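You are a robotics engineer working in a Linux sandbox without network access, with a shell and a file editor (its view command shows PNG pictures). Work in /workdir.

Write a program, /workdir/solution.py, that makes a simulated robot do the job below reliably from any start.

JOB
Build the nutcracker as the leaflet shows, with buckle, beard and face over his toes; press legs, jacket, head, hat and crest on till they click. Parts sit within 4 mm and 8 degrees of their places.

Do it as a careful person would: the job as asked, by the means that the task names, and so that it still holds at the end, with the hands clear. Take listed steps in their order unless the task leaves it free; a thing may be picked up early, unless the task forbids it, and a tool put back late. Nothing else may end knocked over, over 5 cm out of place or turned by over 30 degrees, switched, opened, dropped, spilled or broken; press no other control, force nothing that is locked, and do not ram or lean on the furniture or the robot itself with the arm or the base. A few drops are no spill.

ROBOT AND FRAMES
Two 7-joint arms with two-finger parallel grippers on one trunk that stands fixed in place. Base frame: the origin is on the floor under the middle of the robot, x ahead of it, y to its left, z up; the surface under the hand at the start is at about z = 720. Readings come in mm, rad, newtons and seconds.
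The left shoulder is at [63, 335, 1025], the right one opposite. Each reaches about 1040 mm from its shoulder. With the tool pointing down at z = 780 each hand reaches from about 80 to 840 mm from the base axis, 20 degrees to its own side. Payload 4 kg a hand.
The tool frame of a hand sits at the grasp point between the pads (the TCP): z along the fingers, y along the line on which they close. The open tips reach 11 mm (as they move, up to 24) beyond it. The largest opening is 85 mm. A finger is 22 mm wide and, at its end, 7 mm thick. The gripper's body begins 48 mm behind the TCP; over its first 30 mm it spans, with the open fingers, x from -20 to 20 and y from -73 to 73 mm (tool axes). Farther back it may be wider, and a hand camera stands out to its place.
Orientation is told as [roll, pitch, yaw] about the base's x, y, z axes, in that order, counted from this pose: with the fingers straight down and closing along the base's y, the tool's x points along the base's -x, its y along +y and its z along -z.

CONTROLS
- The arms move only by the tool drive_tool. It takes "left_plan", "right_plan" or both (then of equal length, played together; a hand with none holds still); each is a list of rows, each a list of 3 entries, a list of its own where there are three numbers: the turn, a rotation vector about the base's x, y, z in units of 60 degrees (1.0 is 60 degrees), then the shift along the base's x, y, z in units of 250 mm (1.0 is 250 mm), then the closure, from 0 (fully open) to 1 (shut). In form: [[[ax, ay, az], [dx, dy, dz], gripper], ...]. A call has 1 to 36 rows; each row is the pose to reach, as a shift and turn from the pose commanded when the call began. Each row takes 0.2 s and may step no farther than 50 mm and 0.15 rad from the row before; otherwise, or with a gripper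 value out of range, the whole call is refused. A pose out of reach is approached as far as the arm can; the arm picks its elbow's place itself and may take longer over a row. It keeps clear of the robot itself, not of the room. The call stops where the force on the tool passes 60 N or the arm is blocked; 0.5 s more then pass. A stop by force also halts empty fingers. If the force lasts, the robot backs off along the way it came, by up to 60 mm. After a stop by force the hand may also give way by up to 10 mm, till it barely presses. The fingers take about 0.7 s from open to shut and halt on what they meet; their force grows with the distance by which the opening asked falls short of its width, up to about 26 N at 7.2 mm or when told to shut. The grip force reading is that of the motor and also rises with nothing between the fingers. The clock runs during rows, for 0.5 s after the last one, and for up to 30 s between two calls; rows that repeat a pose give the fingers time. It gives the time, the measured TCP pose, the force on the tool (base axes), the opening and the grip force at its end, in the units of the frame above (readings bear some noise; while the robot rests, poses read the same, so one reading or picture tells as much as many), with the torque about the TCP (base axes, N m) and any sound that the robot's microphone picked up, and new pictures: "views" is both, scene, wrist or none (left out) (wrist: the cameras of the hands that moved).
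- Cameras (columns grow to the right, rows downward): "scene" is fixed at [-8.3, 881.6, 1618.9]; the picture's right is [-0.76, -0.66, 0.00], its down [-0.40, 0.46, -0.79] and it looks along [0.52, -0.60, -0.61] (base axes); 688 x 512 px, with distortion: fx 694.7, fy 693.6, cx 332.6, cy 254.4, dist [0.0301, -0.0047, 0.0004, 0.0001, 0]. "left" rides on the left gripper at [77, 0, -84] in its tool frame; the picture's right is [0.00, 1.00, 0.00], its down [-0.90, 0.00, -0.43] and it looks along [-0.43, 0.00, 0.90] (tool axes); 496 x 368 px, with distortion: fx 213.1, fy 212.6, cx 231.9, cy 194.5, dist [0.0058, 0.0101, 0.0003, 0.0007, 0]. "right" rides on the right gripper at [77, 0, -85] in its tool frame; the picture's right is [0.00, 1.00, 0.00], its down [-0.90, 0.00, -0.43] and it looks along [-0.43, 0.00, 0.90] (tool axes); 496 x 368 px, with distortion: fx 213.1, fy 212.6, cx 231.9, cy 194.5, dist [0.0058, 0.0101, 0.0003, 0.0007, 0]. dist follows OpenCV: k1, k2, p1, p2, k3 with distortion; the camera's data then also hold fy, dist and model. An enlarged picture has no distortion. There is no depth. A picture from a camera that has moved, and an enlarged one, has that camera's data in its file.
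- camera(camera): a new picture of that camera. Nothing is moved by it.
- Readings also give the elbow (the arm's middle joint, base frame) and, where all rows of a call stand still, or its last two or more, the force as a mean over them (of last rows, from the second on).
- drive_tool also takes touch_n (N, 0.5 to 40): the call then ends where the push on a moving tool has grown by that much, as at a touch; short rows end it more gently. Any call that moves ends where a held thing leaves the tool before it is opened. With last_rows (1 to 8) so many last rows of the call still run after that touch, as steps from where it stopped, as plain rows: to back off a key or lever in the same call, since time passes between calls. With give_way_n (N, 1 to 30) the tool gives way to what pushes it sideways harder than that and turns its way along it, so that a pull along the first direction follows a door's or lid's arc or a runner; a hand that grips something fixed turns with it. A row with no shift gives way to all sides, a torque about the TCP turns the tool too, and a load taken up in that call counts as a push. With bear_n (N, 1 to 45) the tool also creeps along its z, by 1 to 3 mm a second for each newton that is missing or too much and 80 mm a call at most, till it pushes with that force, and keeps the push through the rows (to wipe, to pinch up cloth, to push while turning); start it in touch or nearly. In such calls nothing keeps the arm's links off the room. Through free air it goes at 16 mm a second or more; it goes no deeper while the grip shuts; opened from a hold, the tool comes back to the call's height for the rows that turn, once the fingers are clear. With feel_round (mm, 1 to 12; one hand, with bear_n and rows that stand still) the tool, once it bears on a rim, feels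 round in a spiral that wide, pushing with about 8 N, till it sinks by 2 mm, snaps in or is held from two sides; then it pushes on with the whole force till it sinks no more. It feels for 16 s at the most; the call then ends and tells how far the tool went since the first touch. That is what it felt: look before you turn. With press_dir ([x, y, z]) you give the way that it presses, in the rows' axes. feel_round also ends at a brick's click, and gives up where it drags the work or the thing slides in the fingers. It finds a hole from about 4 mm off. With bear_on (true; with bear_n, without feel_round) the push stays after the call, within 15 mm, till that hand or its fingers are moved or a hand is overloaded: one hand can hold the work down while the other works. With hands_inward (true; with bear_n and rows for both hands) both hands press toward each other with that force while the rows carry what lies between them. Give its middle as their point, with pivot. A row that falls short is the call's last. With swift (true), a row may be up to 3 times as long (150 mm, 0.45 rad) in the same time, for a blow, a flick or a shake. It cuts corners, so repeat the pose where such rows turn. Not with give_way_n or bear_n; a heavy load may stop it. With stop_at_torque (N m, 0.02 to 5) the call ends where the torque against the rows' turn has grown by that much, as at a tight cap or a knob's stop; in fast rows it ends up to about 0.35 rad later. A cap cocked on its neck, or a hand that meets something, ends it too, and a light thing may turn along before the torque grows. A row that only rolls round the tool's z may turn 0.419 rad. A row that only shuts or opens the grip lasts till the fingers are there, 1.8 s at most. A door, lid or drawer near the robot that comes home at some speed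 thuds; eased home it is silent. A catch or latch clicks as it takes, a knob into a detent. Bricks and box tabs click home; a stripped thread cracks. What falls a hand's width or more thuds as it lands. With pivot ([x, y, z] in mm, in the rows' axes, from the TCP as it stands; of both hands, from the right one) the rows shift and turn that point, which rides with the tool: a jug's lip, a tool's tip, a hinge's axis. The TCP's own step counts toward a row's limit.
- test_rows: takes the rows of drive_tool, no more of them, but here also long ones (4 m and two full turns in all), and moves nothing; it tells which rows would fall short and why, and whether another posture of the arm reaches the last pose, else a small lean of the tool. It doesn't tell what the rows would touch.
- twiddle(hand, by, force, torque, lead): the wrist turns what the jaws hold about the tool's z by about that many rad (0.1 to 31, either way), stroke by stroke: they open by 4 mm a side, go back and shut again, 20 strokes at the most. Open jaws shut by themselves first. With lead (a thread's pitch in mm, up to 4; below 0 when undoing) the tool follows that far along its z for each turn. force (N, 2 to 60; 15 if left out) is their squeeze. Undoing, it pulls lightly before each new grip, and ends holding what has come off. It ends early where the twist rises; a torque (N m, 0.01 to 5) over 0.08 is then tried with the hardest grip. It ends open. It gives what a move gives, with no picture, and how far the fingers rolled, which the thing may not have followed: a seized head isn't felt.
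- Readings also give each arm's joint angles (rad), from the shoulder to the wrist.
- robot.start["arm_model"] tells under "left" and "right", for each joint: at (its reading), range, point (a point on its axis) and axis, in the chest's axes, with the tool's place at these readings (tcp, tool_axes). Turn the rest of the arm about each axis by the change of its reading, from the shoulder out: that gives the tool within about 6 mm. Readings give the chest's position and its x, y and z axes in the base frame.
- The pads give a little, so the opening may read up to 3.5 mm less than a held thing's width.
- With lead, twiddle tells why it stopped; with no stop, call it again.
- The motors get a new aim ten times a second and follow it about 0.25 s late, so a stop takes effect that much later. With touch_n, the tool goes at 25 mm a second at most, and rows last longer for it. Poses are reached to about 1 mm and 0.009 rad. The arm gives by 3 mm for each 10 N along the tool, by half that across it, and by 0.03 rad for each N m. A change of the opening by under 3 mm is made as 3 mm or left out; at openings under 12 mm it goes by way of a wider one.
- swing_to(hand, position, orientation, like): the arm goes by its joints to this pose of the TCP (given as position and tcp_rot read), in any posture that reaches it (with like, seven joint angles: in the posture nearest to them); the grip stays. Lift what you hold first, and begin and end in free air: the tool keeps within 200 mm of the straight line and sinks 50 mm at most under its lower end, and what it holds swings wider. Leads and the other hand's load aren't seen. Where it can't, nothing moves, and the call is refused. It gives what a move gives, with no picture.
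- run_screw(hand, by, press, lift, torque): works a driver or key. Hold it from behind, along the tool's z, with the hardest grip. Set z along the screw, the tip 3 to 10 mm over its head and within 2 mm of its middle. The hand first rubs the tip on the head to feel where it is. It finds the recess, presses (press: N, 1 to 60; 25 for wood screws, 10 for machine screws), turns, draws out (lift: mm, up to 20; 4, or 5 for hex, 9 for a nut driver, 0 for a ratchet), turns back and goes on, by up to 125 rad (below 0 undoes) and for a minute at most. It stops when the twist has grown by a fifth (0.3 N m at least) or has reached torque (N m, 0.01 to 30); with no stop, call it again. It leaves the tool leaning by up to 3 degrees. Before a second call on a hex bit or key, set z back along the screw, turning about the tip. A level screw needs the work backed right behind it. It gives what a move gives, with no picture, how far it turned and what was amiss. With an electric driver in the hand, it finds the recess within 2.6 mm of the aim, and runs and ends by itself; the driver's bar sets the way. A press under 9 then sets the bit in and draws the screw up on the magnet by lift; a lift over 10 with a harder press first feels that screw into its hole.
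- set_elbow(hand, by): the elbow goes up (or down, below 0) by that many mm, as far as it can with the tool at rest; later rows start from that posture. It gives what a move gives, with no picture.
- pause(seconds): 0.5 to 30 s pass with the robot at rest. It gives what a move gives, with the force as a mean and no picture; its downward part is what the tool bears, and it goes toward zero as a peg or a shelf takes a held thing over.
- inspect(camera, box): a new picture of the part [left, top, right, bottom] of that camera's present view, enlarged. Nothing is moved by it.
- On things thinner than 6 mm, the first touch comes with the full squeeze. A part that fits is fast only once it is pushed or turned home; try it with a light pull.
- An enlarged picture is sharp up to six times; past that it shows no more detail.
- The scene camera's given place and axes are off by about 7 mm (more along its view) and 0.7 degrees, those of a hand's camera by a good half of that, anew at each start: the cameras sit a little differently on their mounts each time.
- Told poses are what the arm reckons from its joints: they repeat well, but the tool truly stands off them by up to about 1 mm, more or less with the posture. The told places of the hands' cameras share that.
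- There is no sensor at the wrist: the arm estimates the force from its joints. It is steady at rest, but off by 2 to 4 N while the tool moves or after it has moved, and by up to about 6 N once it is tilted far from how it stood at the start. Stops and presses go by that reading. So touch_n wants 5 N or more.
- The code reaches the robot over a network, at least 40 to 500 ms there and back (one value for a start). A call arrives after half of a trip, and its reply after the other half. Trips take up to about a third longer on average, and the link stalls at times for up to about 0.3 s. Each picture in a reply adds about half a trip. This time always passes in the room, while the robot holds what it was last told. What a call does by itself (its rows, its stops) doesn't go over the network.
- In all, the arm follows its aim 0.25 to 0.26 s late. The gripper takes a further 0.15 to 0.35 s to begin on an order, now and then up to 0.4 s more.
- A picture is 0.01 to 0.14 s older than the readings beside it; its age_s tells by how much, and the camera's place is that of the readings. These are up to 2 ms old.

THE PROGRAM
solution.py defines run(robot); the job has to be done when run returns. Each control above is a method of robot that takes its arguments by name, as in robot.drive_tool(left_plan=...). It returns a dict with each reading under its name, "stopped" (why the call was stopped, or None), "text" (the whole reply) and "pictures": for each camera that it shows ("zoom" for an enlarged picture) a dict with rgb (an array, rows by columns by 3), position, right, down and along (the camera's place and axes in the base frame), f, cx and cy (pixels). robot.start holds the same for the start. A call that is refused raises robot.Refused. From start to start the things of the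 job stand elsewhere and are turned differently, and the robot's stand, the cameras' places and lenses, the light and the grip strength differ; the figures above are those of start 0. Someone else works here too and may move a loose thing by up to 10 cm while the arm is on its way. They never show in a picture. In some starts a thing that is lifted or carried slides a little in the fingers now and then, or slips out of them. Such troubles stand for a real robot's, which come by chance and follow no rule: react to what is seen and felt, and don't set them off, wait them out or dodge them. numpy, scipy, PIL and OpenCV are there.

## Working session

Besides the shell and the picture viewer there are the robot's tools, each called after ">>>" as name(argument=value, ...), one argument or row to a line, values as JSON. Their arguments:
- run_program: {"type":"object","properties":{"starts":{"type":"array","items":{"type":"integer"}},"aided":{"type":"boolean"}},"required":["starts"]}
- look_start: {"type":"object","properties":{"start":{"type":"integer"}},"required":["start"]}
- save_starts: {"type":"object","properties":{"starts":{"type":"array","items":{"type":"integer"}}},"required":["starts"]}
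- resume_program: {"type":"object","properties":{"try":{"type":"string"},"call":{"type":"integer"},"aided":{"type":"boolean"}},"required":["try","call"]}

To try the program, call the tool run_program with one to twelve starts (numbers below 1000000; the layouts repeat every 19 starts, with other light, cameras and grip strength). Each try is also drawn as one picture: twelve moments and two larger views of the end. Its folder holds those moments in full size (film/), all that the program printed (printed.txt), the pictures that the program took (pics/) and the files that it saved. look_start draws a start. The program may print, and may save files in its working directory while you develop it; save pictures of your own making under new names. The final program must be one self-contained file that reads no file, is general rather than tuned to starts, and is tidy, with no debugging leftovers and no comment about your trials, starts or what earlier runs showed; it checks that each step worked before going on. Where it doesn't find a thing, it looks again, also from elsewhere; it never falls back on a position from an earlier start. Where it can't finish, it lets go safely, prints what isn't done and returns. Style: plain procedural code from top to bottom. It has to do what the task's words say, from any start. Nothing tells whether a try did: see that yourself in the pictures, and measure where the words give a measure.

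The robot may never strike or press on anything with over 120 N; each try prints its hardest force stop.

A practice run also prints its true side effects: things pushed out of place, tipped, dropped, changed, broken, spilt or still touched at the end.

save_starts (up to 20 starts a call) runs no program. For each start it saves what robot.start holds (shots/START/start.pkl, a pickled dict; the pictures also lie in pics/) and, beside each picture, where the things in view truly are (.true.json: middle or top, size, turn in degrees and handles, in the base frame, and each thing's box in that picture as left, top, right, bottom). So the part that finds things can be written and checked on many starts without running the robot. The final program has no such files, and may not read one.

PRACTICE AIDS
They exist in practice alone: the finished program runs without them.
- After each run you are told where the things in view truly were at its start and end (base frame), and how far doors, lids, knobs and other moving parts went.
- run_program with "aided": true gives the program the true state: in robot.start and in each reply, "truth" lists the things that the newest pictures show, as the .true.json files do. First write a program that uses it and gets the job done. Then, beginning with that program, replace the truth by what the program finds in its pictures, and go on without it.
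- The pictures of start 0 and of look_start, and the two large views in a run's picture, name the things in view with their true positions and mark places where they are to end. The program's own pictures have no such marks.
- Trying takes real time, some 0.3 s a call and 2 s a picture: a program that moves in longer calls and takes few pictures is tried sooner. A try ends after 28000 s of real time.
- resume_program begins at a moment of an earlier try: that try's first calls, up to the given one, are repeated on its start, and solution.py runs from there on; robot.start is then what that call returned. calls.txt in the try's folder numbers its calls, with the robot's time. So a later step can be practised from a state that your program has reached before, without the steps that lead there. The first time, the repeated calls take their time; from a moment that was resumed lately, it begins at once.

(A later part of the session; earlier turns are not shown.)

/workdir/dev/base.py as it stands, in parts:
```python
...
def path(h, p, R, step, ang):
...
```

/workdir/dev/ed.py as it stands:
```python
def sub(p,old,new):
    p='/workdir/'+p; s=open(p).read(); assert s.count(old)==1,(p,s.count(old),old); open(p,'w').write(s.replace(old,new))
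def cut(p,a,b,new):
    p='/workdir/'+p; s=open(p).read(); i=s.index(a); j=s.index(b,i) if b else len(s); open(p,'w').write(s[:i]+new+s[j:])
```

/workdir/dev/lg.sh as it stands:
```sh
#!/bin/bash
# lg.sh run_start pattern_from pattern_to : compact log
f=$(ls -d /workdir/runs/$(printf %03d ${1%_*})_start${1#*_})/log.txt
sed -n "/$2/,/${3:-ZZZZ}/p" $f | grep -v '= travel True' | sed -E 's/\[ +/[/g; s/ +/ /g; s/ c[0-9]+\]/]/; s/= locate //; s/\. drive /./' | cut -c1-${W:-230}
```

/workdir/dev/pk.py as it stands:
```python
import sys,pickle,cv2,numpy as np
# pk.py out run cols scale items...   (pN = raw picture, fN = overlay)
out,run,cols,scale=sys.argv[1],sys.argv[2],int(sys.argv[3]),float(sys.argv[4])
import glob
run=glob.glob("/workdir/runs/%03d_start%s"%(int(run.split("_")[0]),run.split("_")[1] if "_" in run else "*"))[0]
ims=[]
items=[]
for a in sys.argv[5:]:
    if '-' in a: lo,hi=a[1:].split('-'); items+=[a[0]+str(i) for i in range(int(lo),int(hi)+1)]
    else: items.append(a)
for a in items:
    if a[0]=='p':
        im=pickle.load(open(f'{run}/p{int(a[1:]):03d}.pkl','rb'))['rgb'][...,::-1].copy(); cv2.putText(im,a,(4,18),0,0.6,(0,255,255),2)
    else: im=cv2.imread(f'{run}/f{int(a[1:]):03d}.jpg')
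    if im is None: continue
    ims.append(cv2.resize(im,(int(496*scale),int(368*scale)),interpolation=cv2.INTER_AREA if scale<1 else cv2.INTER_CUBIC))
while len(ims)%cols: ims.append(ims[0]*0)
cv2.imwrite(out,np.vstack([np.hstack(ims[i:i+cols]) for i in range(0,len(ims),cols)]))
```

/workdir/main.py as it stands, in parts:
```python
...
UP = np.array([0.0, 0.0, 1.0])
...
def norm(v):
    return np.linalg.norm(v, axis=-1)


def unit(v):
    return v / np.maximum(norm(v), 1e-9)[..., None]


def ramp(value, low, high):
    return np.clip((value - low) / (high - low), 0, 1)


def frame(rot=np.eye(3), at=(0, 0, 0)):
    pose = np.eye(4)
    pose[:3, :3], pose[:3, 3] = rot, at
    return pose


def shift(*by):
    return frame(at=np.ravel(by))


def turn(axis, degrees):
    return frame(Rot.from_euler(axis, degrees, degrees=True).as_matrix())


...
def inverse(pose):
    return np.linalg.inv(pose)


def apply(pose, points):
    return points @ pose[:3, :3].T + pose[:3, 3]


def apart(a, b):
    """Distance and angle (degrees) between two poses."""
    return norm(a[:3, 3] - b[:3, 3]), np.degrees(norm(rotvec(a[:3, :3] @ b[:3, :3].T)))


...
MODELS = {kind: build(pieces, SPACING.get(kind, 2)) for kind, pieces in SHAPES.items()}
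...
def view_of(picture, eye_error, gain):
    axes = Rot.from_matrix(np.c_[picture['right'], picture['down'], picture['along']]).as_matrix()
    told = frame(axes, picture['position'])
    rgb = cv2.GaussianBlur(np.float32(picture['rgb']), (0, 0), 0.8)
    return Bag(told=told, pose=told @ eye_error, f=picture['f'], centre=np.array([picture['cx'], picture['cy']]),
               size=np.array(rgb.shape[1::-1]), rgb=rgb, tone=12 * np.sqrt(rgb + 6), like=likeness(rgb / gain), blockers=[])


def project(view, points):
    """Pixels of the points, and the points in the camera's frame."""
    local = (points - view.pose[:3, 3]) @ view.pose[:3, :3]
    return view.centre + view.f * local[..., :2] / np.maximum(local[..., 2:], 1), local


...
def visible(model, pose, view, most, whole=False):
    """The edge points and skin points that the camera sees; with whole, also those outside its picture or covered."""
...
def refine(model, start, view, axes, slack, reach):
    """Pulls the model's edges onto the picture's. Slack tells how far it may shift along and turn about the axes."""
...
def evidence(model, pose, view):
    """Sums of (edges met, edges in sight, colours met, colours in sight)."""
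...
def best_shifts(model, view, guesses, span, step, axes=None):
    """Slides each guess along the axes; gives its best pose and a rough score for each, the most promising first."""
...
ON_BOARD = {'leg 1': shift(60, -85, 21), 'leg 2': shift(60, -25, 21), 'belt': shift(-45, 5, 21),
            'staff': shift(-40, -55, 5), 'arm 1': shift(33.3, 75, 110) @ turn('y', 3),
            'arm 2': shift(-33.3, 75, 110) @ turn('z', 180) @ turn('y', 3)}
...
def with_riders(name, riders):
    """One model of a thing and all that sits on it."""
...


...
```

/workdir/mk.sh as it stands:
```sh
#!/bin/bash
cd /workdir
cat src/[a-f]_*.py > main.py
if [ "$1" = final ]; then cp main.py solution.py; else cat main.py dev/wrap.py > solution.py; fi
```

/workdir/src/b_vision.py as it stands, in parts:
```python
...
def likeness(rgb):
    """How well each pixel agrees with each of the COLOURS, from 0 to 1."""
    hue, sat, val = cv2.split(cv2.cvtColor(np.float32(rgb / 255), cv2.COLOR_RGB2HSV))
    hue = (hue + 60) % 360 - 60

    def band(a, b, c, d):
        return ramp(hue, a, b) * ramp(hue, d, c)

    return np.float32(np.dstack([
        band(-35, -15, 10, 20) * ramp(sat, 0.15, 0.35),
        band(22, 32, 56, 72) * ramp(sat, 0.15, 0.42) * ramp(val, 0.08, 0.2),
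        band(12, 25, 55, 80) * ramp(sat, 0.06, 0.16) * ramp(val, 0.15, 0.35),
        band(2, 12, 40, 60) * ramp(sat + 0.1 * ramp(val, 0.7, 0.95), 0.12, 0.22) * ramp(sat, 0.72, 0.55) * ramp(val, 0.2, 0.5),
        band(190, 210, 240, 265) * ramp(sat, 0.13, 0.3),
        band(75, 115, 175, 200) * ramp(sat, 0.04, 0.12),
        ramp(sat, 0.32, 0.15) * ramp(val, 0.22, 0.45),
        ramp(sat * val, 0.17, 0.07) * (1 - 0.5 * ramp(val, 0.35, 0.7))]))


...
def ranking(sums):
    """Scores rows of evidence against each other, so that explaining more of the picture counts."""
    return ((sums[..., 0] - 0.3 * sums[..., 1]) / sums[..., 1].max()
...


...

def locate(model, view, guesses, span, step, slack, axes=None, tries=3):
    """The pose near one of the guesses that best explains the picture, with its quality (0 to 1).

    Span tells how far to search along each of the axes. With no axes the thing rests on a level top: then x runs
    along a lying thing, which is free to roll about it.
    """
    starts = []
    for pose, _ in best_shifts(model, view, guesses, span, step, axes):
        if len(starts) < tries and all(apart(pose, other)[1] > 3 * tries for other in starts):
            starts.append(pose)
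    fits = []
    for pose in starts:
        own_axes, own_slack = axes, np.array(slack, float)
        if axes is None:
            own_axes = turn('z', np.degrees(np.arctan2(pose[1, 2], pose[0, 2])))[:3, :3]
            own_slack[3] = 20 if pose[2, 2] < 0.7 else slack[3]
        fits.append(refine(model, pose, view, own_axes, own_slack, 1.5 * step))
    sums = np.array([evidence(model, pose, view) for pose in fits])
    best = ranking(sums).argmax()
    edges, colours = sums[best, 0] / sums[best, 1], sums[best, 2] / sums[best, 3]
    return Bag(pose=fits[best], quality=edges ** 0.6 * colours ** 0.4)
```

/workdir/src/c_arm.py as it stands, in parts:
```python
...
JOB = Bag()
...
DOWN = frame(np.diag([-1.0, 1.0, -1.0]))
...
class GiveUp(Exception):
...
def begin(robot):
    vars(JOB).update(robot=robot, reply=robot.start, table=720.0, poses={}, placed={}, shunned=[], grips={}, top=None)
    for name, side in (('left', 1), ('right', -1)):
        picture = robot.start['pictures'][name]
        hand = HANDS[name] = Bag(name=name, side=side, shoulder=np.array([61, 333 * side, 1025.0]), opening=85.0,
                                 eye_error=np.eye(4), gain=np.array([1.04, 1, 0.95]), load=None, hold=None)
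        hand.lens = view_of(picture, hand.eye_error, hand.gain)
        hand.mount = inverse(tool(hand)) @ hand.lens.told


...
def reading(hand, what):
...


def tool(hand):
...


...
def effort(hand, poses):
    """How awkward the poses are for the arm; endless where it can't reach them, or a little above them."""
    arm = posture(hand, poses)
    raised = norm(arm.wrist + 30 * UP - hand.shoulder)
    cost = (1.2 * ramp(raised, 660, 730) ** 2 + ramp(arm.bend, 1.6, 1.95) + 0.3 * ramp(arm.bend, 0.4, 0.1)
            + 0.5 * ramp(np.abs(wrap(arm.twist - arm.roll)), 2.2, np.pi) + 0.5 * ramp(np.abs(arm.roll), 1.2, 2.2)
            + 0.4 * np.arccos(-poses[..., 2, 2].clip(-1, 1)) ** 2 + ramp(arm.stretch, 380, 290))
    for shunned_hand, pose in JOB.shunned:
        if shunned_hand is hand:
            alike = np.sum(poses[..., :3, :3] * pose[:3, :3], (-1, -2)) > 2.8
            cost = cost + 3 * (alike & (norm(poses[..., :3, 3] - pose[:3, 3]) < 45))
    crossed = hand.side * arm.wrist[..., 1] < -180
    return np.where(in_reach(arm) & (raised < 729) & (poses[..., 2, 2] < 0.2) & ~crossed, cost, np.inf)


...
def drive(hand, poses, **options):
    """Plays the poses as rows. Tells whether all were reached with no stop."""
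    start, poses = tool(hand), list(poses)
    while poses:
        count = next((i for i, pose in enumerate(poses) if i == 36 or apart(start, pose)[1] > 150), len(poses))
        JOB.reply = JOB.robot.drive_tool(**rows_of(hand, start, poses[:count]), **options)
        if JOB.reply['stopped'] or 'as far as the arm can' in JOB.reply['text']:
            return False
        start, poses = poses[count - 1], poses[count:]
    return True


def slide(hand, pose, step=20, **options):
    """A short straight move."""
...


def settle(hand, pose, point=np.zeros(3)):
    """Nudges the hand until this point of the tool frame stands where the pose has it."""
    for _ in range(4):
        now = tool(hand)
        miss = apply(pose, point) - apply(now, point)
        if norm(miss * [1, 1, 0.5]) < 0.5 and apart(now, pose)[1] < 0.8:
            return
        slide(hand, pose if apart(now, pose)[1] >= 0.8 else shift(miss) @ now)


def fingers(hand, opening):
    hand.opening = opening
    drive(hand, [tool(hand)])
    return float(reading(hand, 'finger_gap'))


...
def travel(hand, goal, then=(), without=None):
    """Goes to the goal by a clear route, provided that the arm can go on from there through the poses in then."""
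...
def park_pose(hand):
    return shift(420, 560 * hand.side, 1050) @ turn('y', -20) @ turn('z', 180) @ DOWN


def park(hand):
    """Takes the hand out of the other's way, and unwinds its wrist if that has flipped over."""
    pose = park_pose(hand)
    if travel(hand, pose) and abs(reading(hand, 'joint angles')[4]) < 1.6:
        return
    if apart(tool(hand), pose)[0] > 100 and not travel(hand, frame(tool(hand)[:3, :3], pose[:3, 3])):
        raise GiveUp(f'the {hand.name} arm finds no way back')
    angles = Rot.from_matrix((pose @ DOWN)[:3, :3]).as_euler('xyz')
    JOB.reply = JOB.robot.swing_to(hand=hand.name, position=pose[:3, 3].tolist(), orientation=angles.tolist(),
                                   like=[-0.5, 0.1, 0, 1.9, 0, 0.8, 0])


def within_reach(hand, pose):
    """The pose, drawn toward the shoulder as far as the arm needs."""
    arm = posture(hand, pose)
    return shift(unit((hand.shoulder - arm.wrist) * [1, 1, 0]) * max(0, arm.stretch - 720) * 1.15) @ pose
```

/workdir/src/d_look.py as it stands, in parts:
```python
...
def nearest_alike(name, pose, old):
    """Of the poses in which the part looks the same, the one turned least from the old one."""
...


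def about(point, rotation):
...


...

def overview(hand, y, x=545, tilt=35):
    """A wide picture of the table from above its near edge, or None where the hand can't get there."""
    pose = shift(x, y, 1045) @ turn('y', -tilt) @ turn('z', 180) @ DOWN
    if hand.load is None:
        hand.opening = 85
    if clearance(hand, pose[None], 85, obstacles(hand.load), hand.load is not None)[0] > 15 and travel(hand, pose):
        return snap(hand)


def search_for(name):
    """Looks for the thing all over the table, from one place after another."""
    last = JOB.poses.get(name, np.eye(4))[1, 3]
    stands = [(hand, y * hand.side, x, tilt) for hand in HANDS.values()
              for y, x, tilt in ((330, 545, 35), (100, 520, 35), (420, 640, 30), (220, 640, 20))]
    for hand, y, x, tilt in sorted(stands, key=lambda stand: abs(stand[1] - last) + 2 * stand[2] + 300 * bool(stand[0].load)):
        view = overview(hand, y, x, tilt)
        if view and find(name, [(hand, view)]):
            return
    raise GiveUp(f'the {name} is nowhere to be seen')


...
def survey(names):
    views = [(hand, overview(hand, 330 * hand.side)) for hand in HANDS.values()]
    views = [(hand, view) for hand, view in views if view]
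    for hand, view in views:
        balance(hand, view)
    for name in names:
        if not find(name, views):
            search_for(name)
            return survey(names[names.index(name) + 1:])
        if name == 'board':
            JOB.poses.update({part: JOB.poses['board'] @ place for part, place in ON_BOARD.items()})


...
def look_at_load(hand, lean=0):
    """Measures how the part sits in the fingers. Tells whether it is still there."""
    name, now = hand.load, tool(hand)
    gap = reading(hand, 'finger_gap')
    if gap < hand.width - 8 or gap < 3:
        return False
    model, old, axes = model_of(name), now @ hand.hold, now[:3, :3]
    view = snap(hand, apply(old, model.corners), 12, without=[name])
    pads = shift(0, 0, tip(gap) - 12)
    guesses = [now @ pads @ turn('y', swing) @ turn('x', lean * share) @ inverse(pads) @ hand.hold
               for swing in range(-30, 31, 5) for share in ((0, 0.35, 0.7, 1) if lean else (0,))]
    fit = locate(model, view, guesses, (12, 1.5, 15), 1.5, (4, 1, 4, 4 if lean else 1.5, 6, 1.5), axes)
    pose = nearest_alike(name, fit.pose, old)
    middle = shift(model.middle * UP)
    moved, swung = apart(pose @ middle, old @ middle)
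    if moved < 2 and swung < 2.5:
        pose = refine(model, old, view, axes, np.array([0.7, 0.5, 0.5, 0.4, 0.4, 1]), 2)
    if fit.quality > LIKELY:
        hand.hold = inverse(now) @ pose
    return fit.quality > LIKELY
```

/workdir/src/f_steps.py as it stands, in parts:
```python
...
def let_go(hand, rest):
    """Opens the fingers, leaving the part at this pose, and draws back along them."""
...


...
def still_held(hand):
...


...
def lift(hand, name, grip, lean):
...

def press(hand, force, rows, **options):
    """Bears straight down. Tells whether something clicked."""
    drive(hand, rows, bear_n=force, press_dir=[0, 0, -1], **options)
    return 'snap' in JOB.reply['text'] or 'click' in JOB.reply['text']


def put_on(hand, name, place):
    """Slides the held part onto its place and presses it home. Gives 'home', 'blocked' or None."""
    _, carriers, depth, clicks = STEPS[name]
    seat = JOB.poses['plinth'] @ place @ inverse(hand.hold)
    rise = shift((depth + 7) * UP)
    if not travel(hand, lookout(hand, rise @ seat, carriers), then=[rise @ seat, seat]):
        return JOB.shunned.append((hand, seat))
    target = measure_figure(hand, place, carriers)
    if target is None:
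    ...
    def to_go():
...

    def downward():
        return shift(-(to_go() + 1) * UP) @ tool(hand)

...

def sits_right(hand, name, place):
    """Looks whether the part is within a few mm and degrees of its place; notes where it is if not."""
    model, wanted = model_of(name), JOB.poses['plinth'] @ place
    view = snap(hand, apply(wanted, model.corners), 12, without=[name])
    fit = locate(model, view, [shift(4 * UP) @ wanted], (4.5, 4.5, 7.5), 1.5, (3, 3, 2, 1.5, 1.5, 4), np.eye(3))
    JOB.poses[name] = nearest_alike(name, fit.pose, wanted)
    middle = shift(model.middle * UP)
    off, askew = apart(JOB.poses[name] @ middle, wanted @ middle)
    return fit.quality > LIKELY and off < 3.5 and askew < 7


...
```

```bash
cd /workdir; dev/lg.sh 13_0 'travel\|drive' 'fit_part' | grep '\] *\.[lr] ' | cut -c1-120; dev/lg.sh 13_0 'fit_part' | head -48
```

```text
[2 t0] .l 9 [542.4 342.7 1034. ] F [-1.4 -0.7 0.5] gap 85.3 j [-0.6 0.2 -0.6 1.9 0.2 0.6 -0.7] 
[3 t3] .l 4 [544.7 330.2 1045.2] F [-0.6 0.8 1.3] gap 85.3 j [-0.9 0.2 -1. 2. 0.4 0.5 -0.3] 
[6 t5] .r 9 [542.2 -289.3 1037.3] F [-1.3 -1.8 -0.5] gap 85.3 j [0.5 0.1 0.4 1.9 -0. 0.6 0.5] 
[7 t8] .r 4 [545. -330.3 1045.3] F [-1.5 -1. -0.7] gap 85.3 j [0.4 0.1 0.5 2. -0.1 0.5 0.1] 
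[16 t10] .l 6 [420.7 560.1 1050.1] F [-0.3 0.5 0.8] gap 85.3 j [-1.7 0.3 -1.3 1.8 0.2 1. 0.4] 
[18 t24] .r 9 [601.3 100.2 887.4] F [-0.2 0.1 -0.3] gap 85.3 j [0.8 0.8 0.3 1.2 -0.3 0.8 -0.5] 
[21 t27] .r 9 [618.3 106.4 852.7] F [-0.2 -0.4 -0.5] gap 85.3 j [0.5 0.9 -0.3 1.2 0.4 0.8 1.7] 
[22 t30] .r 4 [622.1 107.2 845.5] F [-0.1 -2.4 0.6] gap 85.3 j [0.4 1. -0.5 1.2 0.6 0.8 2.1] 
[25 t32] .r 8 [575.7 153.3 890.2] F [-0.5 -2. -1. ] gap 85.3 j [1.2 1. 0.9 1. -0.4 1.1 0.9] 
[28 t36] .r 9 [624.2 118.1 850.2] F [0.1 -1.3 0. ] gap 85.3 j [0.9 1.1 0.9 1. -1.1 1.2 -0.9] 
[29 t39] .r 5 [639.9 106.1 837.3] F [-1.5 -0.9 -0.8] gap 85.3 j [0.8 1.2 0.9 0.9 -1.3 1.3 -1.6] 
[32 t41] .r 9 [640.3 77.1 861.3] F [-0.7 0.2 -0.6] gap 85.3 j [0.2 1.1 -0.7 1. 0.2 1. 0.3] 
[33 t45] .r 3 [640.3 74.1 864.6] F [0. -1. -1.2] gap 85.3 j [0.1 1.1 -0.8 1. 0.4 1. 0.5] 
[36 t46] .r 12 [419.9 -560.1 1050. ] F [-2.2 -0.5 -1.4] gap 85.3 j [-1.4 0.2 -0.7 1.8 -0.1 1. 0.7] 
[38 t50] .l 9 [644.6 132.4 897. ] F [-0.4 0.5 0.6] gap 85.3 j [0. 1. -0.7 1. 0.6 1.4 -0.7] 
[41 t53] .l 10 [610.9 135.3 847.6] F [-0.7 0.7 0.1] gap 85.3 j [0.6 0.7 0.4 1.7 -0.5 0.5 -2. ] 
[44 t57] .l 9 [592.3 101.8 879.1] F [-0.1 0.6 -0.4] gap 85.3 j [0.6 0.6 0. 1.6 0.4 0.7 -0.5] 
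[45 t60] .l 5 [586.1 91. 889.5] F [0.4 0.1 0.3] gap 85.3 j [0.4 0.7 -0.3 1.5 0.8 1. 0. ] 
[48 t62] .l 7 [654. 142.5 840.3] F [-0.2 1. 0.2] gap 85.3 j [-0. 1.1 -0.9 1. 0.8 1.3 1.7] 
[51 t66] .l 9 [628.6 172.7 859.4] F [0.5 -1. 0. ] gap 85.3 j [0.1 0.7 -0.1 1.5 -0.3 0.8 0. ] 
[52 t69] .l 5 [620.3 182.2 865.8] F [1.9 1.5 -1. ] gap 85.3 j [0.1 0.7 0. 1.6 -0.6 0.8 -0.5] 
[55 t71] .l 6 [544.8 330.4 1045. ] F [-0.7 0.7 0.7] gap 85.3 j [0.3 0.1 0.3 2. -0.1 0.5 0.1] 
[58 t74] .r 6 [544.7 -329.9 1045.3] F [-1.8 -1.3 -0.8] gap 85.3 j [-0.7 0.1 -0.7 2. 0.2 0.5 -0.2] 
[71 t77] .l 7 [578.1 311.3 869.2] F [-0.4 1.2 2.2] gap 38.9 j [0.2 0.6 0.2 1.8 -0.2 0.6 0.3] 
[73 t98] .l 16 {'touch_n': 10} [590.8 308.2 806.8] F [-0.8 0.3 1.8] gap 38.9 j [0.1 0.7 0.1 1.8 -0.2 0.5 0.3] 
[75 t102] .l 2 [590.8 309.7 807.4] F [-0.2 0.3 0.7] gap 38.9 j [0.1 0.7 0.1 1.8 -0.2 0.5 0.3] 
[76 t104] .l 2 [590.8 309.7 805.9] F [-0.4 0.3 1.4] gap 38.9 j [0.1 0.7 0.1 1.8 -0.2 0.5 0.3] 
[77 t105] .l 2 [590.7 308.3 805.8] F [-0.3 1.1 0.4] gap 38.9 j [0.1 0.7 0.1 1.8 -0.2 0.5 0.3] 
[78 t106] .l 2 [591.5 309.8 806.3] F [-0.4 0. 0.2] gap 38.9 j [0.1 0.7 0.1 1.8 -0.2 0.5 0.3] 
[79 t107] .l 1 [591.4 309.5 806.6] F [-0.1 0.7 0.2] gap 24.4 j [0.1 0.7 0.1 1.8 -0.2 0.5 0.3] 
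[80 t108] .l 6 [591.7 309.3 834.9] F [-0.3 0.7 -0.3] gap 24.4 j [0.1 0.6 0.2 1.7 -0.3 0.6 0.3] 
[83 t110] .r 6 [419.2 -560.2 1049.9] F [-0.1 -1.8 -0.3] gap 85.3 j [-1.3 0.1 -0.6 1.8 -0.2 1. 0.8] 
[85 t114] .l 21 [629.6 67.8 829.8] F [-0.7 1.3 1.4] gap 24.4 j [0.8 1.1 0.8 0.9 -0.5 1.4 -1.8] 
[88 t119] .l 9 [629.6 138.3 830.6] F [0.5 1.8 0.6] gap 24.4 j [0.7 1. 0.8 1.1 -0.5 1.3 -1.7] 
[91 t123] .l 8 [629.1 72.3 840. ] F [0.5 0.6 -0.1] gap 24.1 j [0.8 1.1 0.8 0.9 -0.5 1.4 -1.8] 
[94 t126] .l 9 [630.7 144. 839.9] F [-0.7 0.7 2.3] gap 24.1 j [0.7 1. 0.8 1.1 -0.5 1.3 -1.6] 
[97 t130] .l 9 [629.9 80. 848.8] F [0.2 1.4 1. ] gap 24.1 j [0.7 1. 0.7 1. -0.5 1.3 -1.7] 
[100 t134] .l 9 [629.7 150.7 850.1] F [-1. 0.8 0.6] gap 24.1 j [0.7 1. 0.8 1.2 -0.5 1.3 -1.6] 
[103 t137] .l 9 [629.5 82. 852.2] F [0.6 0.9 1. ] gap 24.1 j [0.8 1. 0.7 1. -0.5 1.3 -1.7] 
[106 t141] .l 8 [630. 152.5 853.1] F [0.7 0.5 -0.2] gap 24.1 j [0.7 1. 0.8 1.2 -0.5 1.2 -1.6] 
[108 t144] .l 2 [628.9 153.4 852.1] F [0.6 0.2 0.1] gap 24.1 j [0.7 1. 0.8 1.2 -0.5 1.2 -1.6] 
[109 t146] .l 9 {'touch_n': 8} [628.7 154. 832.6] F [0.1 2.3 1.4] gap 24.1 j [0.7 1. 0.7 1.2 -0.5 1.2 -1.6] 
[110 t148] .l 8 {'bear_n': 22} [630.2 154.2 821.7] F [-5.7 4.9 21.4] gap 24.1 j [0.7 1. 0.7 1.2 -0.6 1.2 -1.5] 
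[111 t150] .l 8 {'bear_n': 32} [630.7 154.7 821.4] F [-7.8 6.6 31.9] gap 24.1 j [0.7 1. 0.7 1.2 -0.6 1.2 -1.5] 
[112 t153] .l 8 {'bear_n': 42} [631.2 155.1 821.2] F [-10.2 8. 41. ] gap 24.1 j [0.7 1. 0.7 1.2 -0.6 1.2 -1.5] 
[113 t155] .l 1 [631.5 156.6 821.1] F [1.1 1.7 -0.1] gap 38.3 j [0.7 1. 0.7 1.2 -0.6 1.2 -1.5] 
[114 t157] .l 6 [629.2 148.3 859.3] F [0. 3. -2.1] gap 38.3 j [0.7 0.9 0.7 1.1 -0.5 1.3 -1.6] 
[116 t159] .l 5 [630.4 139.2 875.4] F [0.5 2.8 0.4] gap 38.3 j [0.6 0.9 0.7 1.2 -0.6 1.3 -1.6] 
[119 t161] .l 8 [519.7 100.4 1044.9] F [-0.5 0.2 0. ] gap 85.3 j [1.1 0.2 0.5 1.8 0.4 0.6 -0.9] 
[126 t165] .l 9 [420.1 560.1 1049.4] F [-1.1 1. 0.2] gap 85.3 j [1.3 -0.2 1.8 1.8 0.1 1. 0.6] 
[128 t172] .r 9 [520. -99.7 1045.1] F [-0.8 -2.1 0.3] gap 85.3 j [0. 0.3 -0.8 1.8 0.9 0.9 -1.3] 
[135 t176] .l 6 [545. 329.9 1044.7] F [-1. 1.2 -0.2] gap 85.3 j [1.2 0.1 1.4 2. -0.4 0.5 0.4] 
[138 t181] .r 9 [420.5 -560.3 1049.8] F [-1.9 -0.4 -0.2] gap 85.3 j [-0.9 0.1 -0.2 1.8 -0.2 1. 0.8] 
[140 t185] .l 4 [640.4 220. 1045.5] F [-1.7 0.5 0.4] gap 85.3 j [0.8 0.6 1. 1.4 -0.5 1.1 0.2] 
[146 t188] .r 6 [545.2 -329.6 1045. ] F [-1.7 -1.9 1.1] gap 85.3 j [-0.2 0.1 -0.3 2. 0.1 0.5 -0.1] 
[149 t192] .l 5 [639.4 420.3 1045.2] F [-2.1 0.9 1.2] gap 85.3 j [0.4 0.4 0.9 1.6 -0.7 0.8 0.7] 
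[156 t195] .r 4 [639.9 -219.5 1044.3] F [-2.4 -2.4 0. ] gap 85.3 j [0.1 0.5 -0.2 1.3 0.2 1. -0.3] 
[163 t200] .r 5 [640.4 -421. 1045.4] F [-1.9 -1.4 -1.3] gap 85.3 j [-0.4 0.4 -0.2 1.6 -0. 0.7 0.2] 
[168 t205] .l 6 [419.5 559.8 1049.8] F [0.2 -0.1 1.5] gap 85.3 j [0.1 0.1 1. 1.8 -0.4 1.1 1. ] 
[170 t208] .r 6 [419.7 -559.9 1049.9] F [-0.6 1.6 -0.7] gap 85.3 j [-0.9 0.1 -0.2 1.8 -0.2 1. 0.8] 
[69 t77] > fit_part leg 1
[69 t77] = plan leg 1 left w25.1 lean0 tilt 12 at [591.4 309.7 806.5] goal 19 end [629.7 139.4 743.4][0. 0. 75.5]
[69 t77] > take leg 1
[71 t77] .l 7 [578.1 311.3 869.2] F [-0.4 1.2 2.2] gap 38.9 j [0.2 0.6 0.2 1.8 -0.2 0.6 0.3] 
[71 t98] > look_at_part left leg 1 True
[72 t98] f27 p31 leg q0.95 e0.93 c0.98 n3 [592.6 308.7 740.1][0.1 0. -103.9] ERR [0.6 -0.3 -0.4] yaw 0 tilt 0/0
[72 t98] < look_at_part True
[73 t98] .l 16 {'touch_n': 10} [590.8 308.2 806.8] F [-0.8 0.3 1.8] gap 38.9 j [0.1 0.7 0.1 1.8 -0.2 0.5 0.3] 
[73 t102] > look_at_part left leg 1 False
[74 t102] f28 p32 leg q0.95 e0.94 c0.95 n3 [592.7 308.9 740. ][0.1 0.1 -103.7] ERR [0.7 -0.1 -0.5] yaw 0 tilt 0/0
[74 t102] < look_at_part True
[75 t102] .l 2 [590.8 309.7 807.4] F [-0.2 0.3 0.7] gap 38.9 j [0.1 0.7 0.1 1.8 -0.2 0.5 0.3] 
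[76 t104] .l 2 [590.8 309.7 805.9] F [-0.4 0.3 1.4] gap 38.9 j [0.1 0.7 0.1 1.8 -0.2 0.5 0.3] 
[77 t105] .l 2 [590.7 308.3 805.8] F [-0.3 1.1 0.4] gap 38.9 j [0.1 0.7 0.1 1.8 -0.2 0.5 0.3] 
[78 t106] .l 2 [591.5 309.8 806.3] F [-0.4 0. 0.2] gap 38.9 j [0.1 0.7 0.1 1.8 -0.2 0.5 0.3] 
[79 t107] .l 1 [591.4 309.5 806.6] F [-0.1 0.7 0.2] gap 24.4 j [0.1 0.7 0.1 1.8 -0.2 0.5 0.3] 
[80 t108] .l 6 [591.7 309.3 834.9] F [-0.3 0.7 -0.3] gap 24.4 j [0.1 0.6 0.2 1.7 -0.3 0.6 0.3] 
[81 t110] f29 p33 leg q0.92 e0.93 c0.92 n13 [593.2 308.7 768.2][0.1 -0.3 -96.8] ERR [1.1 -0.1 -1.3] yaw 0 tilt 0/0
[81 t110] = look_at_load True hold [12.7 0.1 -65.4][-12.2 0.1 90.5]
[81 t110] = plan leg 1 left w24.4 lean0 tilt 12 at [629.7 138. 810. ] goal 14 end [629.7 139.4 743.4][0. 0. 0.5]
[81 t110] > put_on left leg 1
[81 t110] > park right
[83 t110] .r 6 [419.2 -560.2 1049.9] F [-0.1 -1.8 -0.3] gap 85.3 j [-1.3 0.1 -0.6 1.8 -0.2 1. 0.8] 
[85 t114] .l 21 [629.6 67.8 829.8] F [-0.7 1.3 1.4] gap 24.4 j [0.8 1.1 0.8 0.9 -0.5 1.4 -1.8] 
[86 t119] f30 p34 plinth+ q0.87 e0.85 c0.91 n3 [642.4 132.3 719.3][0. 0. 150.4] ERR [0.4 -0.6 -0.2] yaw -1 tilt 0/0
[86 t119] = measure_figure [629.8 139.5 743.3][-0.1 0. 0.4]
[88 t119] .l 9 [629.6 138.3 830.6] F [0.5 1.8 0.6] gap 24.4 j [0.7 1. 0.8 1.1 -0.5 1.3 -1.7] 
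[89 t123] f31 p35 leg q0.75 e0.75 c0.75 n13 [629.9 136.6 753.6][1.3 -0.2 0.5] ERR [-0.3 -3.3 -11.9] yaw 0 tilt 1/0
[89 t123] = look_at_load True hold [17.6 0.3 -74.9][-10.6 -0.1 90.5]
[89 t123] = plan leg 1 left w24.4 lean0 tilt 11 at [629.8 143. 820.2] goal 14 end [629.8 139.5 743.3][0. 0. 0.4]
[89 t123] > put_on left leg 1
[91 t123] .l 8 [629.1 72.3 840. ] F [0.5 0.6 -0.1] gap 24.1 j [0.8 1.1 0.8 0.9 -0.5 1.4 -1.8] 
[92 t126] f32 p36 plinth+ q0.87 e0.85 c0.89 n3 [642.6 132.3 719.1][0. 0. 150.4] ERR [0.6 -0.6 -0.4] yaw -1 tilt 0/0
[92 t126] = measure_figure [630. 139.5 743.1][-0.1 0.1 0.4]
[94 t126] .l 9 [630.7 144. 839.9] F [-0.7 0.7 2.3] gap 24.1 j [0.7 1. 0.8 1.1 -0.5 1.3 -1.6] 
[95 t130] f33 p37 leg q0.72 e0.68 c0.79 n13 [630.2 139.6 753.4][4.2 0.2 0.4] ERR [0.4 -7.3 -21.2] yaw 0 tilt 4/1
[95 t130] = look_at_load True hold [20. 0. -84.3][-6.3 -0. 90.5]
[95 t130] = plan leg 1 left w24.4 lean0 tilt 6 at [630. 150.2 829.1] goal 14 end [629.9 139.5 743.1][0. 0. 0.4]
[95 t130] > put_on left leg 1
[97 t130] .l 9 [629.9 80. 848.8] F [0.2 1.4 1. ] gap 24.1 j [0.7 1. 0.7 1. -0.5 1.3 -1.7] 
[98 t134] f34 p38 plinth+ q0.88 e0.84 c0.95 n3 [642.3 132.2 719.2][0. -0. 150.5] ERR [0.3 -0.8 -0.3] yaw -0 tilt 0/0
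[98 t134] = measure_figure [629.7 139.3 743.2][-0.1 0.1 0.5]
[100 t134] .l 9 [629.7 150.7 850.1] F [-1. 0.8 0.6] gap 24.1 j [0.7 1. 0.8 1.2 -0.5 1.3 -1.6] 
[101 t137] f35 p39 leg q0.72 e0.68 c0.79 n13 [628.6 138.2 760.3][0.4 0.7 0.7] ERR [0.1 -11.1 -24.2] yaw -0 tilt 1/3
[101 t137] = look_at_load True hold [22.1 -1. -87.9][-5.8 0.7 90.4]
[101 t137] = plan leg 1 left w24.4 lean0 tilt 6 at [629.7 152.5 832.9] goal 14 end [629.7 139.3 743.2][0. 0. 0.5]
[101 t137] > put_on left leg 1
[103 t137] .l 9 [629.5 82. 852.2] F [0.6 0.9 1. ] gap 24.1 j [0.8 1. 0.7 1. -0.5 1.3 -1.7] 
```

```bash
cd /workdir && python3 dev/pk.py /tmp/a.png 13_0 3 1 f27-33 f35 f37
```

```text
(no output)
```

View /tmp/a.png

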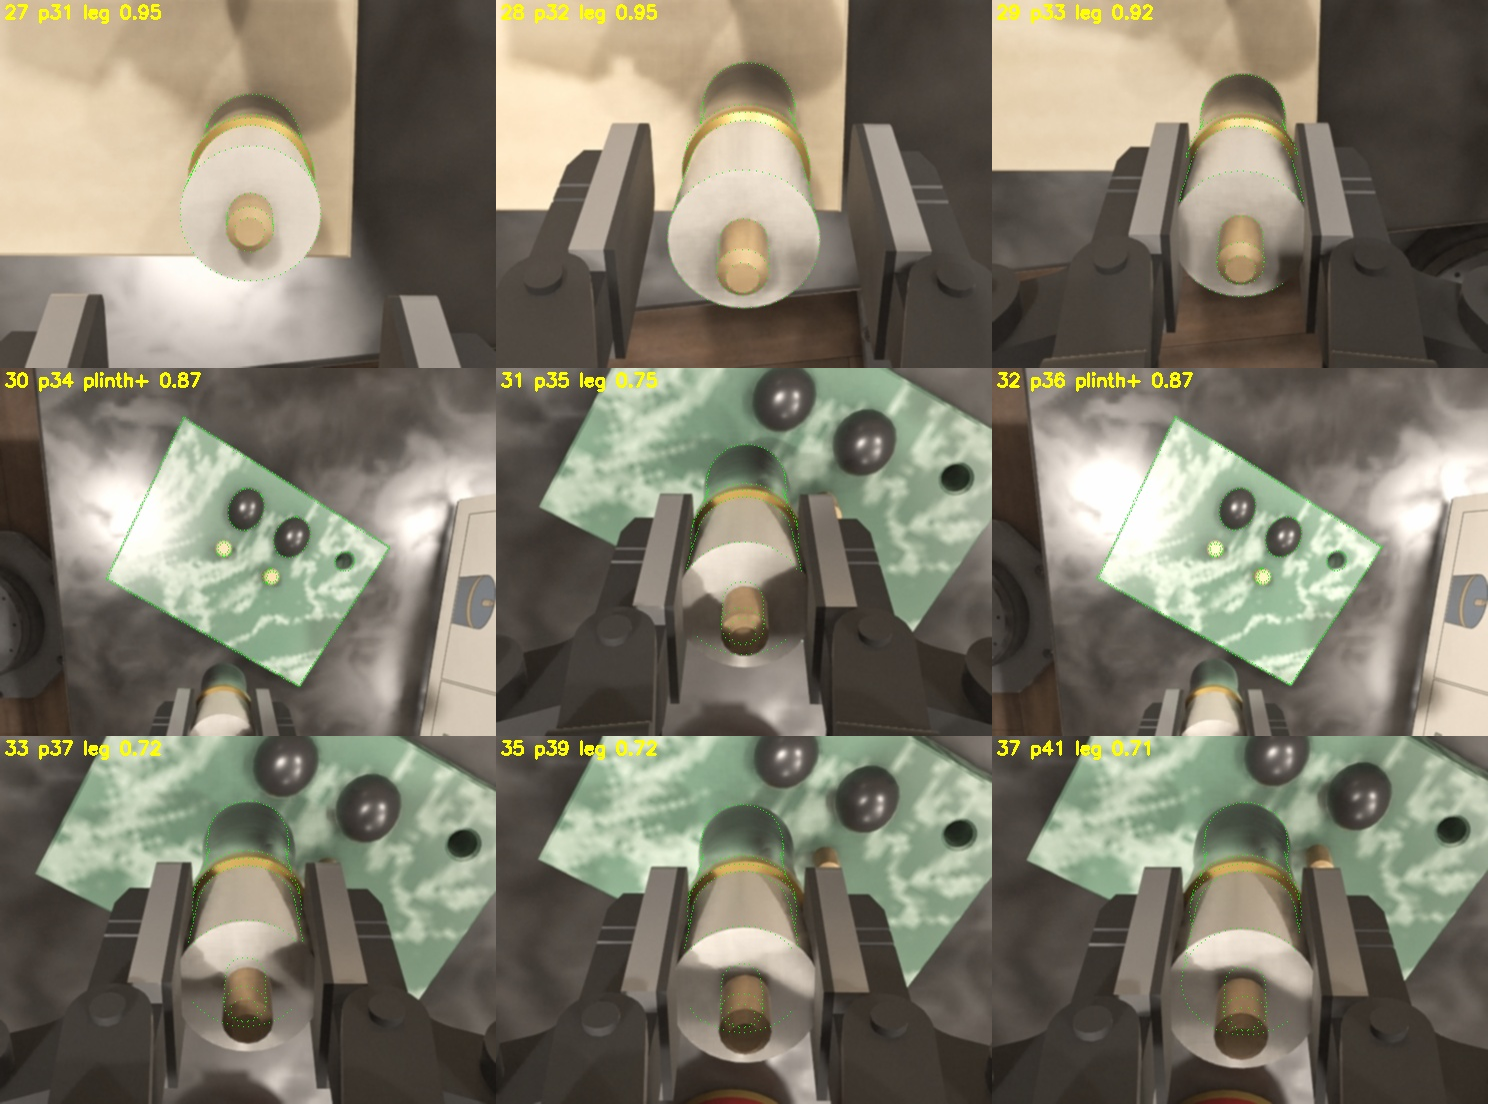

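```bash
cd /workdir && cat > dev/replay.py <<'E'
import pickle,sys,glob,numpy as np
sys.path.insert(0,'/workdir')
import main as M
from main import *
np.set_printoptions(precision=1,suppress=True,linewidth=200)
def rundir(r): a,b=r.split('_'); return f'/workdir/runs/{int(a):03d}_start{b}'
def load(run,n):
    d=rundir(run)
    kind,placed,pic,pose,blk,gain,guesses,a,k,r=pickle.load(open(f'{d}/f{n:03d}.pkl','rb'))
    v=view_of(pickle.load(open(f'{d}/p{pic:03d}.pkl','rb')),np.eye(4),gain if gain is not None else np.ones(3)); v.pose=pose; v.blockers=blk
    m=with_riders(kind[:-1],{'plinth+':placed,'board+':ON_BOARD}.get(kind,{})) if kind.endswith('+') else MODELS[kind]
    try: t=pickle.load(open(f'{d}/t{pic:03d}.pkl','rb'))
    except Exception: t=None
    return Bag(kind=kind,model=m,view=v,guesses=guesses,a=a,k=k,r=r,truth=t)
def overlay(model,pose,view,scale=1):
    im=(255*(view.rgb/255)**0.8).astype(np.uint8)
    im=cv2.resize(im,None,fx=scale,fy=scale,interpolation=cv2.INTER_CUBIC)
    for u,v in project(view,apply(pose,visible(model,pose,view,900).edge))[0]: cv2.circle(im,(int((u+.5)*scale),int((v+.5)*scale)),scale//2,(0,255,0),-1 if scale>1 else 1)
    return im[...,::-1]
def ev(f,p):
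    e=evidence(f.model,p,f.view); return f'e{e[0]/e[1]:.2f} c{e[2]/e[3]:.2f} n{e[1]:.0f}'
E
python3 - <<'E'
import sys; sys.path.insert(0,'/workdir/dev')
from replay import *
f=load('13_0',31); old=f.guesses[6]; span,step,slack,axes=f.a
print('old',old[:3,3],ev(f,old),'result',f.r.pose[:3,3],ev(f,f.r.pose))
p=refine(f.model,old,f.view,axes,np.array(slack,float),2.25); print('old refined',p[:3,3],ev(f,p))
for p,s in best_shifts(f.model,f.view,f.guesses,span,step,axes)[:5]:
    q=refine(f.model,p,f.view,axes,np.array(slack,float),2.25)
    print(round(s,2),p[:3,3],np.round(apart(p,old)[1]),'->',q[:3,3],np.round(apart(q,old)[1]),ev(f,q))
E
```

```text
old [629.7 139.4 764. ] e0.85 c0.74 n267 result [629.9 136.6 753.6] e0.75 c0.75 n285
old refined [630.  139.1 763.9] e0.93 c0.77 n265
1.45 [629.7 137.  747.2] 5.0 -> [629.9 136.6 753.6] 2.0 e0.75 c0.75 n285
1.47 [629.7 135.4 753.9] 0.0 -> [629.8 136.8 754.5] 1.0 e0.77 c0.76 n282
1.29 [629.7 140.3 747.4] 10.0 -> [629.9 142.3 746.7] 12.0 e0.65 c0.67 n289
1.21 [629.7 144.9 748.3] 15.0 -> [629.6 143.7 746.3] 14.0 e0.66 c0.66 n285
1.18 [629.7 149.2 751.1] 20.0 -> [630.2 154.2 751.8] 26.0 e0.65 c0.59 n284
```

```bash
cd /workdir && python3 - <<'E'
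import sys; sys.path.insert(0,'dev')
from ed import *
cut('src/b_vision.py','def locate(',None,'''def locate(model, view, guesses, span, step, slack, axes=None, tries=3, keep=1):
    """The pose near one of the guesses that best explains the picture, with its quality (0 to 1).

    Span tells how far to search along each of the axes. With no axes the thing rests on a level top: then x runs
    along a lying thing, which is free to roll about it. So many first guesses as keep tells are also tried in place.
    """
    starts = []
    for pose, _ in best_shifts(model, view, guesses, span, step, axes):
        if len(starts) < tries and all(apart(pose, other)[1] > 3 * tries for other in starts):
            starts.append(pose)
    fits = []
    for pose in guesses[:keep] + starts:
        own_axes, own_slack = axes, np.array(slack, float)
        if axes is None:
            own_axes = turn('z', np.degrees(np.arctan2(pose[1, 2], pose[0, 2])))[:3, :3]
            own_slack[3] = 20 if pose[2, 2] < 0.7 else slack[3]
        fits.append(refine(model, pose, view, own_axes, own_slack, 1.5 * step))
    sums = np.array([evidence(model, pose, view) for pose in fits])
    best = (ranking(sums) + 0.02 * (np.arange(len(fits)) == 0)).argmax()
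    edges, colours = sums[best, 0] / sums[best, 1], sums[best, 2] / sums[best, 3]
    return Bag(pose=fits[best], quality=edges ** 0.6 * colours ** 0.4)
''')
sub('src/b_vision.py',"ramp(sat, 0.32, 0.15) * ramp(val, 0.22, 0.45),","ramp(sat, 0.4, 0.2) * ramp(val, 0.1, 0.42),")
cut('src/d_look.py',"    guesses = [now @ pads @ turn('y', swing)","    pose = nearest_alike(name, fit.pose, old)\n    middle",'''    sinking = unit(axes[:, 1] * axes[2, 1] - UP)
    guesses = [shift(far * sinking) @ old for far in (0, 4, 8, 12, -4)]
    guesses += [now @ pads @ turn('y', swing) @ turn('x', lean * share) @ inverse(pads) @ hand.hold
                for swing in range(-30, 31, 5) for share in ((0, 0.35, 0.7, 1) if lean else (0,))]
    fit = locate(model, view, guesses, (12, 1.5, 9), 1.5, (4, 1, 4, 4 if lean else 1.5, 6, 1.5), axes, keep=5)
''')
cut('src/c_arm.py','def settle(','def fingers(','''def settle(hand, pose, point=np.zeros(3)):
    """Nudges the hand until this point of the tool frame stands where the pose has it."""
    for share in (1, 0.7, 0.7, 0.7):
        now = tool(hand)
        miss = apply(pose, point) - apply(now, point)
        if apart(now, pose)[1] > 0.8:
            slide(hand, pose)
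        elif norm(miss * [1, 1, 0.5]) > 0.8:
            slide(hand, shift(miss * share) @ now)


''')
sub('src/c_arm.py','''        if JOB.reply['stopped'] or 'as far''','''        JOB.clicks += 'snap' in JOB.reply['text']
        if JOB.reply['stopped'] or 'as far''')
sub('src/c_arm.py',"grips={}, top=None)","grips={}, top=None,\n                     clicks=0)")
sub('src/c_arm.py',"shift(420, 560 * hand.side, 1050) @ turn('y', -20)","shift(430, 600 * hand.side, 1000) @ turn('y', -5)")
sub('src/c_arm.py',"+ ramp(arm.stretch, 380, 290))","+ ramp(arm.hub[..., 2] + arm.lift[..., 2], 1425, 1445))")
cut('src/c_arm.py','def park(','def within_reach','''def tangled(hand):
    """Whether the arm has wound itself into a posture that hems it in."""
    joints = reading(hand, 'joint angles')
    return abs(joints[0]) > 2 or joints[1] < 0 or abs(joints[2]) > 1.8 or abs(joints[4]) > 2 or joints[5] < 0


def park(hand):
    """Takes the hand out of the other's way, and untangles its arm."""
    pose = park_pose(hand)
    if travel(hand, pose) and not tangled(hand):
        return
    if apart(tool(hand), pose)[0] > 100 and not travel(hand, frame(tool(hand)[:3, :3], pose[:3, 3])):
        raise GiveUp(f'the {hand.name} arm finds no way back')
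    angles = Rot.from_matrix((pose @ DOWN)[:3, :3]).as_euler('xyz')
    JOB.reply = JOB.robot.swing_to(hand=hand.name, position=pose[:3, 3].tolist(), orientation=angles.tolist(),
                                   like=[-0.7, 0.3, 0, 1.7, 0, 1.1, 0.7])


''')
sub('src/d_look.py',"def overview(hand, y, x=545, tilt=35):","def overview(hand, y, x=575, tilt=28):")
sub('src/d_look.py',"pose = shift(x, y, 1045)","pose = shift(x, y, 1025)")
sub('src/d_look.py',"((330, 545, 35), (100, 520, 35), (420, 640, 30), (220, 640, 20))","((300, 575, 28), (80, 540, 30), (440, 650, 28), (200, 650, 18))")
sub('src/d_look.py',"overview(hand, 330 * hand.side)","overview(hand, 300 * hand.side)")
cut('src/f_steps.py','def press(','def put_on','''def press(hand, force, rows):
    drive(hand, rows, bear_n=force, press_dir=[0, 0, -1])


''')
cut('src/f_steps.py',"    def downward():","def sits_right",'''    heard = JOB.clicks
    slide(hand, shift(-(to_go() + 1) * UP) @ tool(hand), step=2.5, touch_n=8)
    if to_go() > 4:
        start = tool(hand)
        wiggle = [shift(1.5 * np.cos(a), 1.5 * np.sin(a), 0) @ about(apply(start, mouth), turn('z', 4 * np.sin(a / 2))) @ start
                  for a in np.arange(1, 13) * np.pi / 3]
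        press(hand, 9, wiggle + [start] * 2)
    for force in (22, 32, 42) if clicks and to_go() <= 4 else ():
        if JOB.clicks == heard:
            press(hand, force, [tool(hand)] * 8)
    if not still_held(hand):
        return None
    if JOB.clicks == heard and (clicks or to_go() > 4):
        slide(hand, rise @ seat, step=6)
        return 'blocked'
    let_go(hand, target)
    return 'home'


''')
E
./mk.sh
```

```text
(no output)
```

>>> run_program(
  starts=[0],
  aided=true,
)

```text
start 0: the program ran to its end; ended at 252 s after 181 calls; force stops 0; side effects: none; picture: runs/014_start0/film.png
truly, at the start (base frame, mm): nutcracker plinth middle [642.0, 133.0, 738.0], turned 151.0 degrees; coat skirt middle [625.0, -17.0, 746.0], turned 1.0 degrees; buckled belt middle [693.0, 403.0, 746.0], turned -97.0 degrees; sleeved arm middle [754.0, 318.0, 795.0], turned -97.0 degrees; sleeved arm middle [762.0, 381.0, 795.0], turned 83.0 degrees; parade staff middle [634.0, 405.0, 810.0], turned -97.0 degrees; booted leg middle [592.0, 309.0, 780.0], turned -97.0 degrees; booted leg middle [652.0, 302.0, 780.0], turned -97.0 degrees; braided jacket middle [641.0, -351.0, 747.0], turned 136.0 degrees; painted head middle [761.0, -334.0, 746.0], turned -55.0 degrees; tall hat middle [676.0, -111.0, 744.0], turned 117.0 degrees; hat crest middle [584.0, -220.0, 729.0], turned -123.0 degrees; nutcracker parts board middle [684.0, 359.0, 775.0], turned -97.0 degrees; nutcracker leaflet middle [860.0, -41.0, 853.0], turned -91.0 degrees
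truly, at the end (base frame, mm): nutcracker plinth middle [642.0, 133.0, 738.0], turned 151.0 degrees; coat skirt middle [642.0, 133.0, 838.0], turned 151.0 degrees; buckled belt middle [693.0, 403.0, 746.0], turned -97.0 degrees; sleeved arm middle [754.0, 318.0, 795.0], turned -97.0 degrees; sleeved arm middle [762.0, 381.0, 795.0], turned 83.0 degrees; parade staff middle [634.0, 405.0, 810.0], turned -97.0 degrees; booted leg middle [629.0, 140.0, 784.0], turned 1.0 degrees; booted leg middle [654.0, 126.0, 784.0], turned 1.0 degrees; braided jacket middle [641.0, -351.0, 747.0], turned 136.0 degrees; painted head middle [761.0, -334.0, 746.0], turned -55.0 degrees; tall hat middle [676.0, -111.0, 744.0], turned 117.0 degrees; hat crest middle [584.0, -220.0, 729.0], turned -123.0 degrees; nutcracker parts board middle [684.0, 359.0, 775.0], turned -97.0 degrees
solution.py:1534: RuntimeWarning: invalid value encountered in arccos
  _trace('plan', lambda r, name, goals, holder=None: r and f"{name} {r.hand.name} w{r.width:.1f} lean{r.lean} tilt {np.degrees(np.arccos(-r.grasp[2, 2])):.0f} at {r.grasp[:3, 3]} goal {r.goal} end {_d(r.end)}")
Stopped: no grip takes the belt to its place. Not done: belt, jacket, arm 1, arm 2, head, hat, crest, staff.
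```

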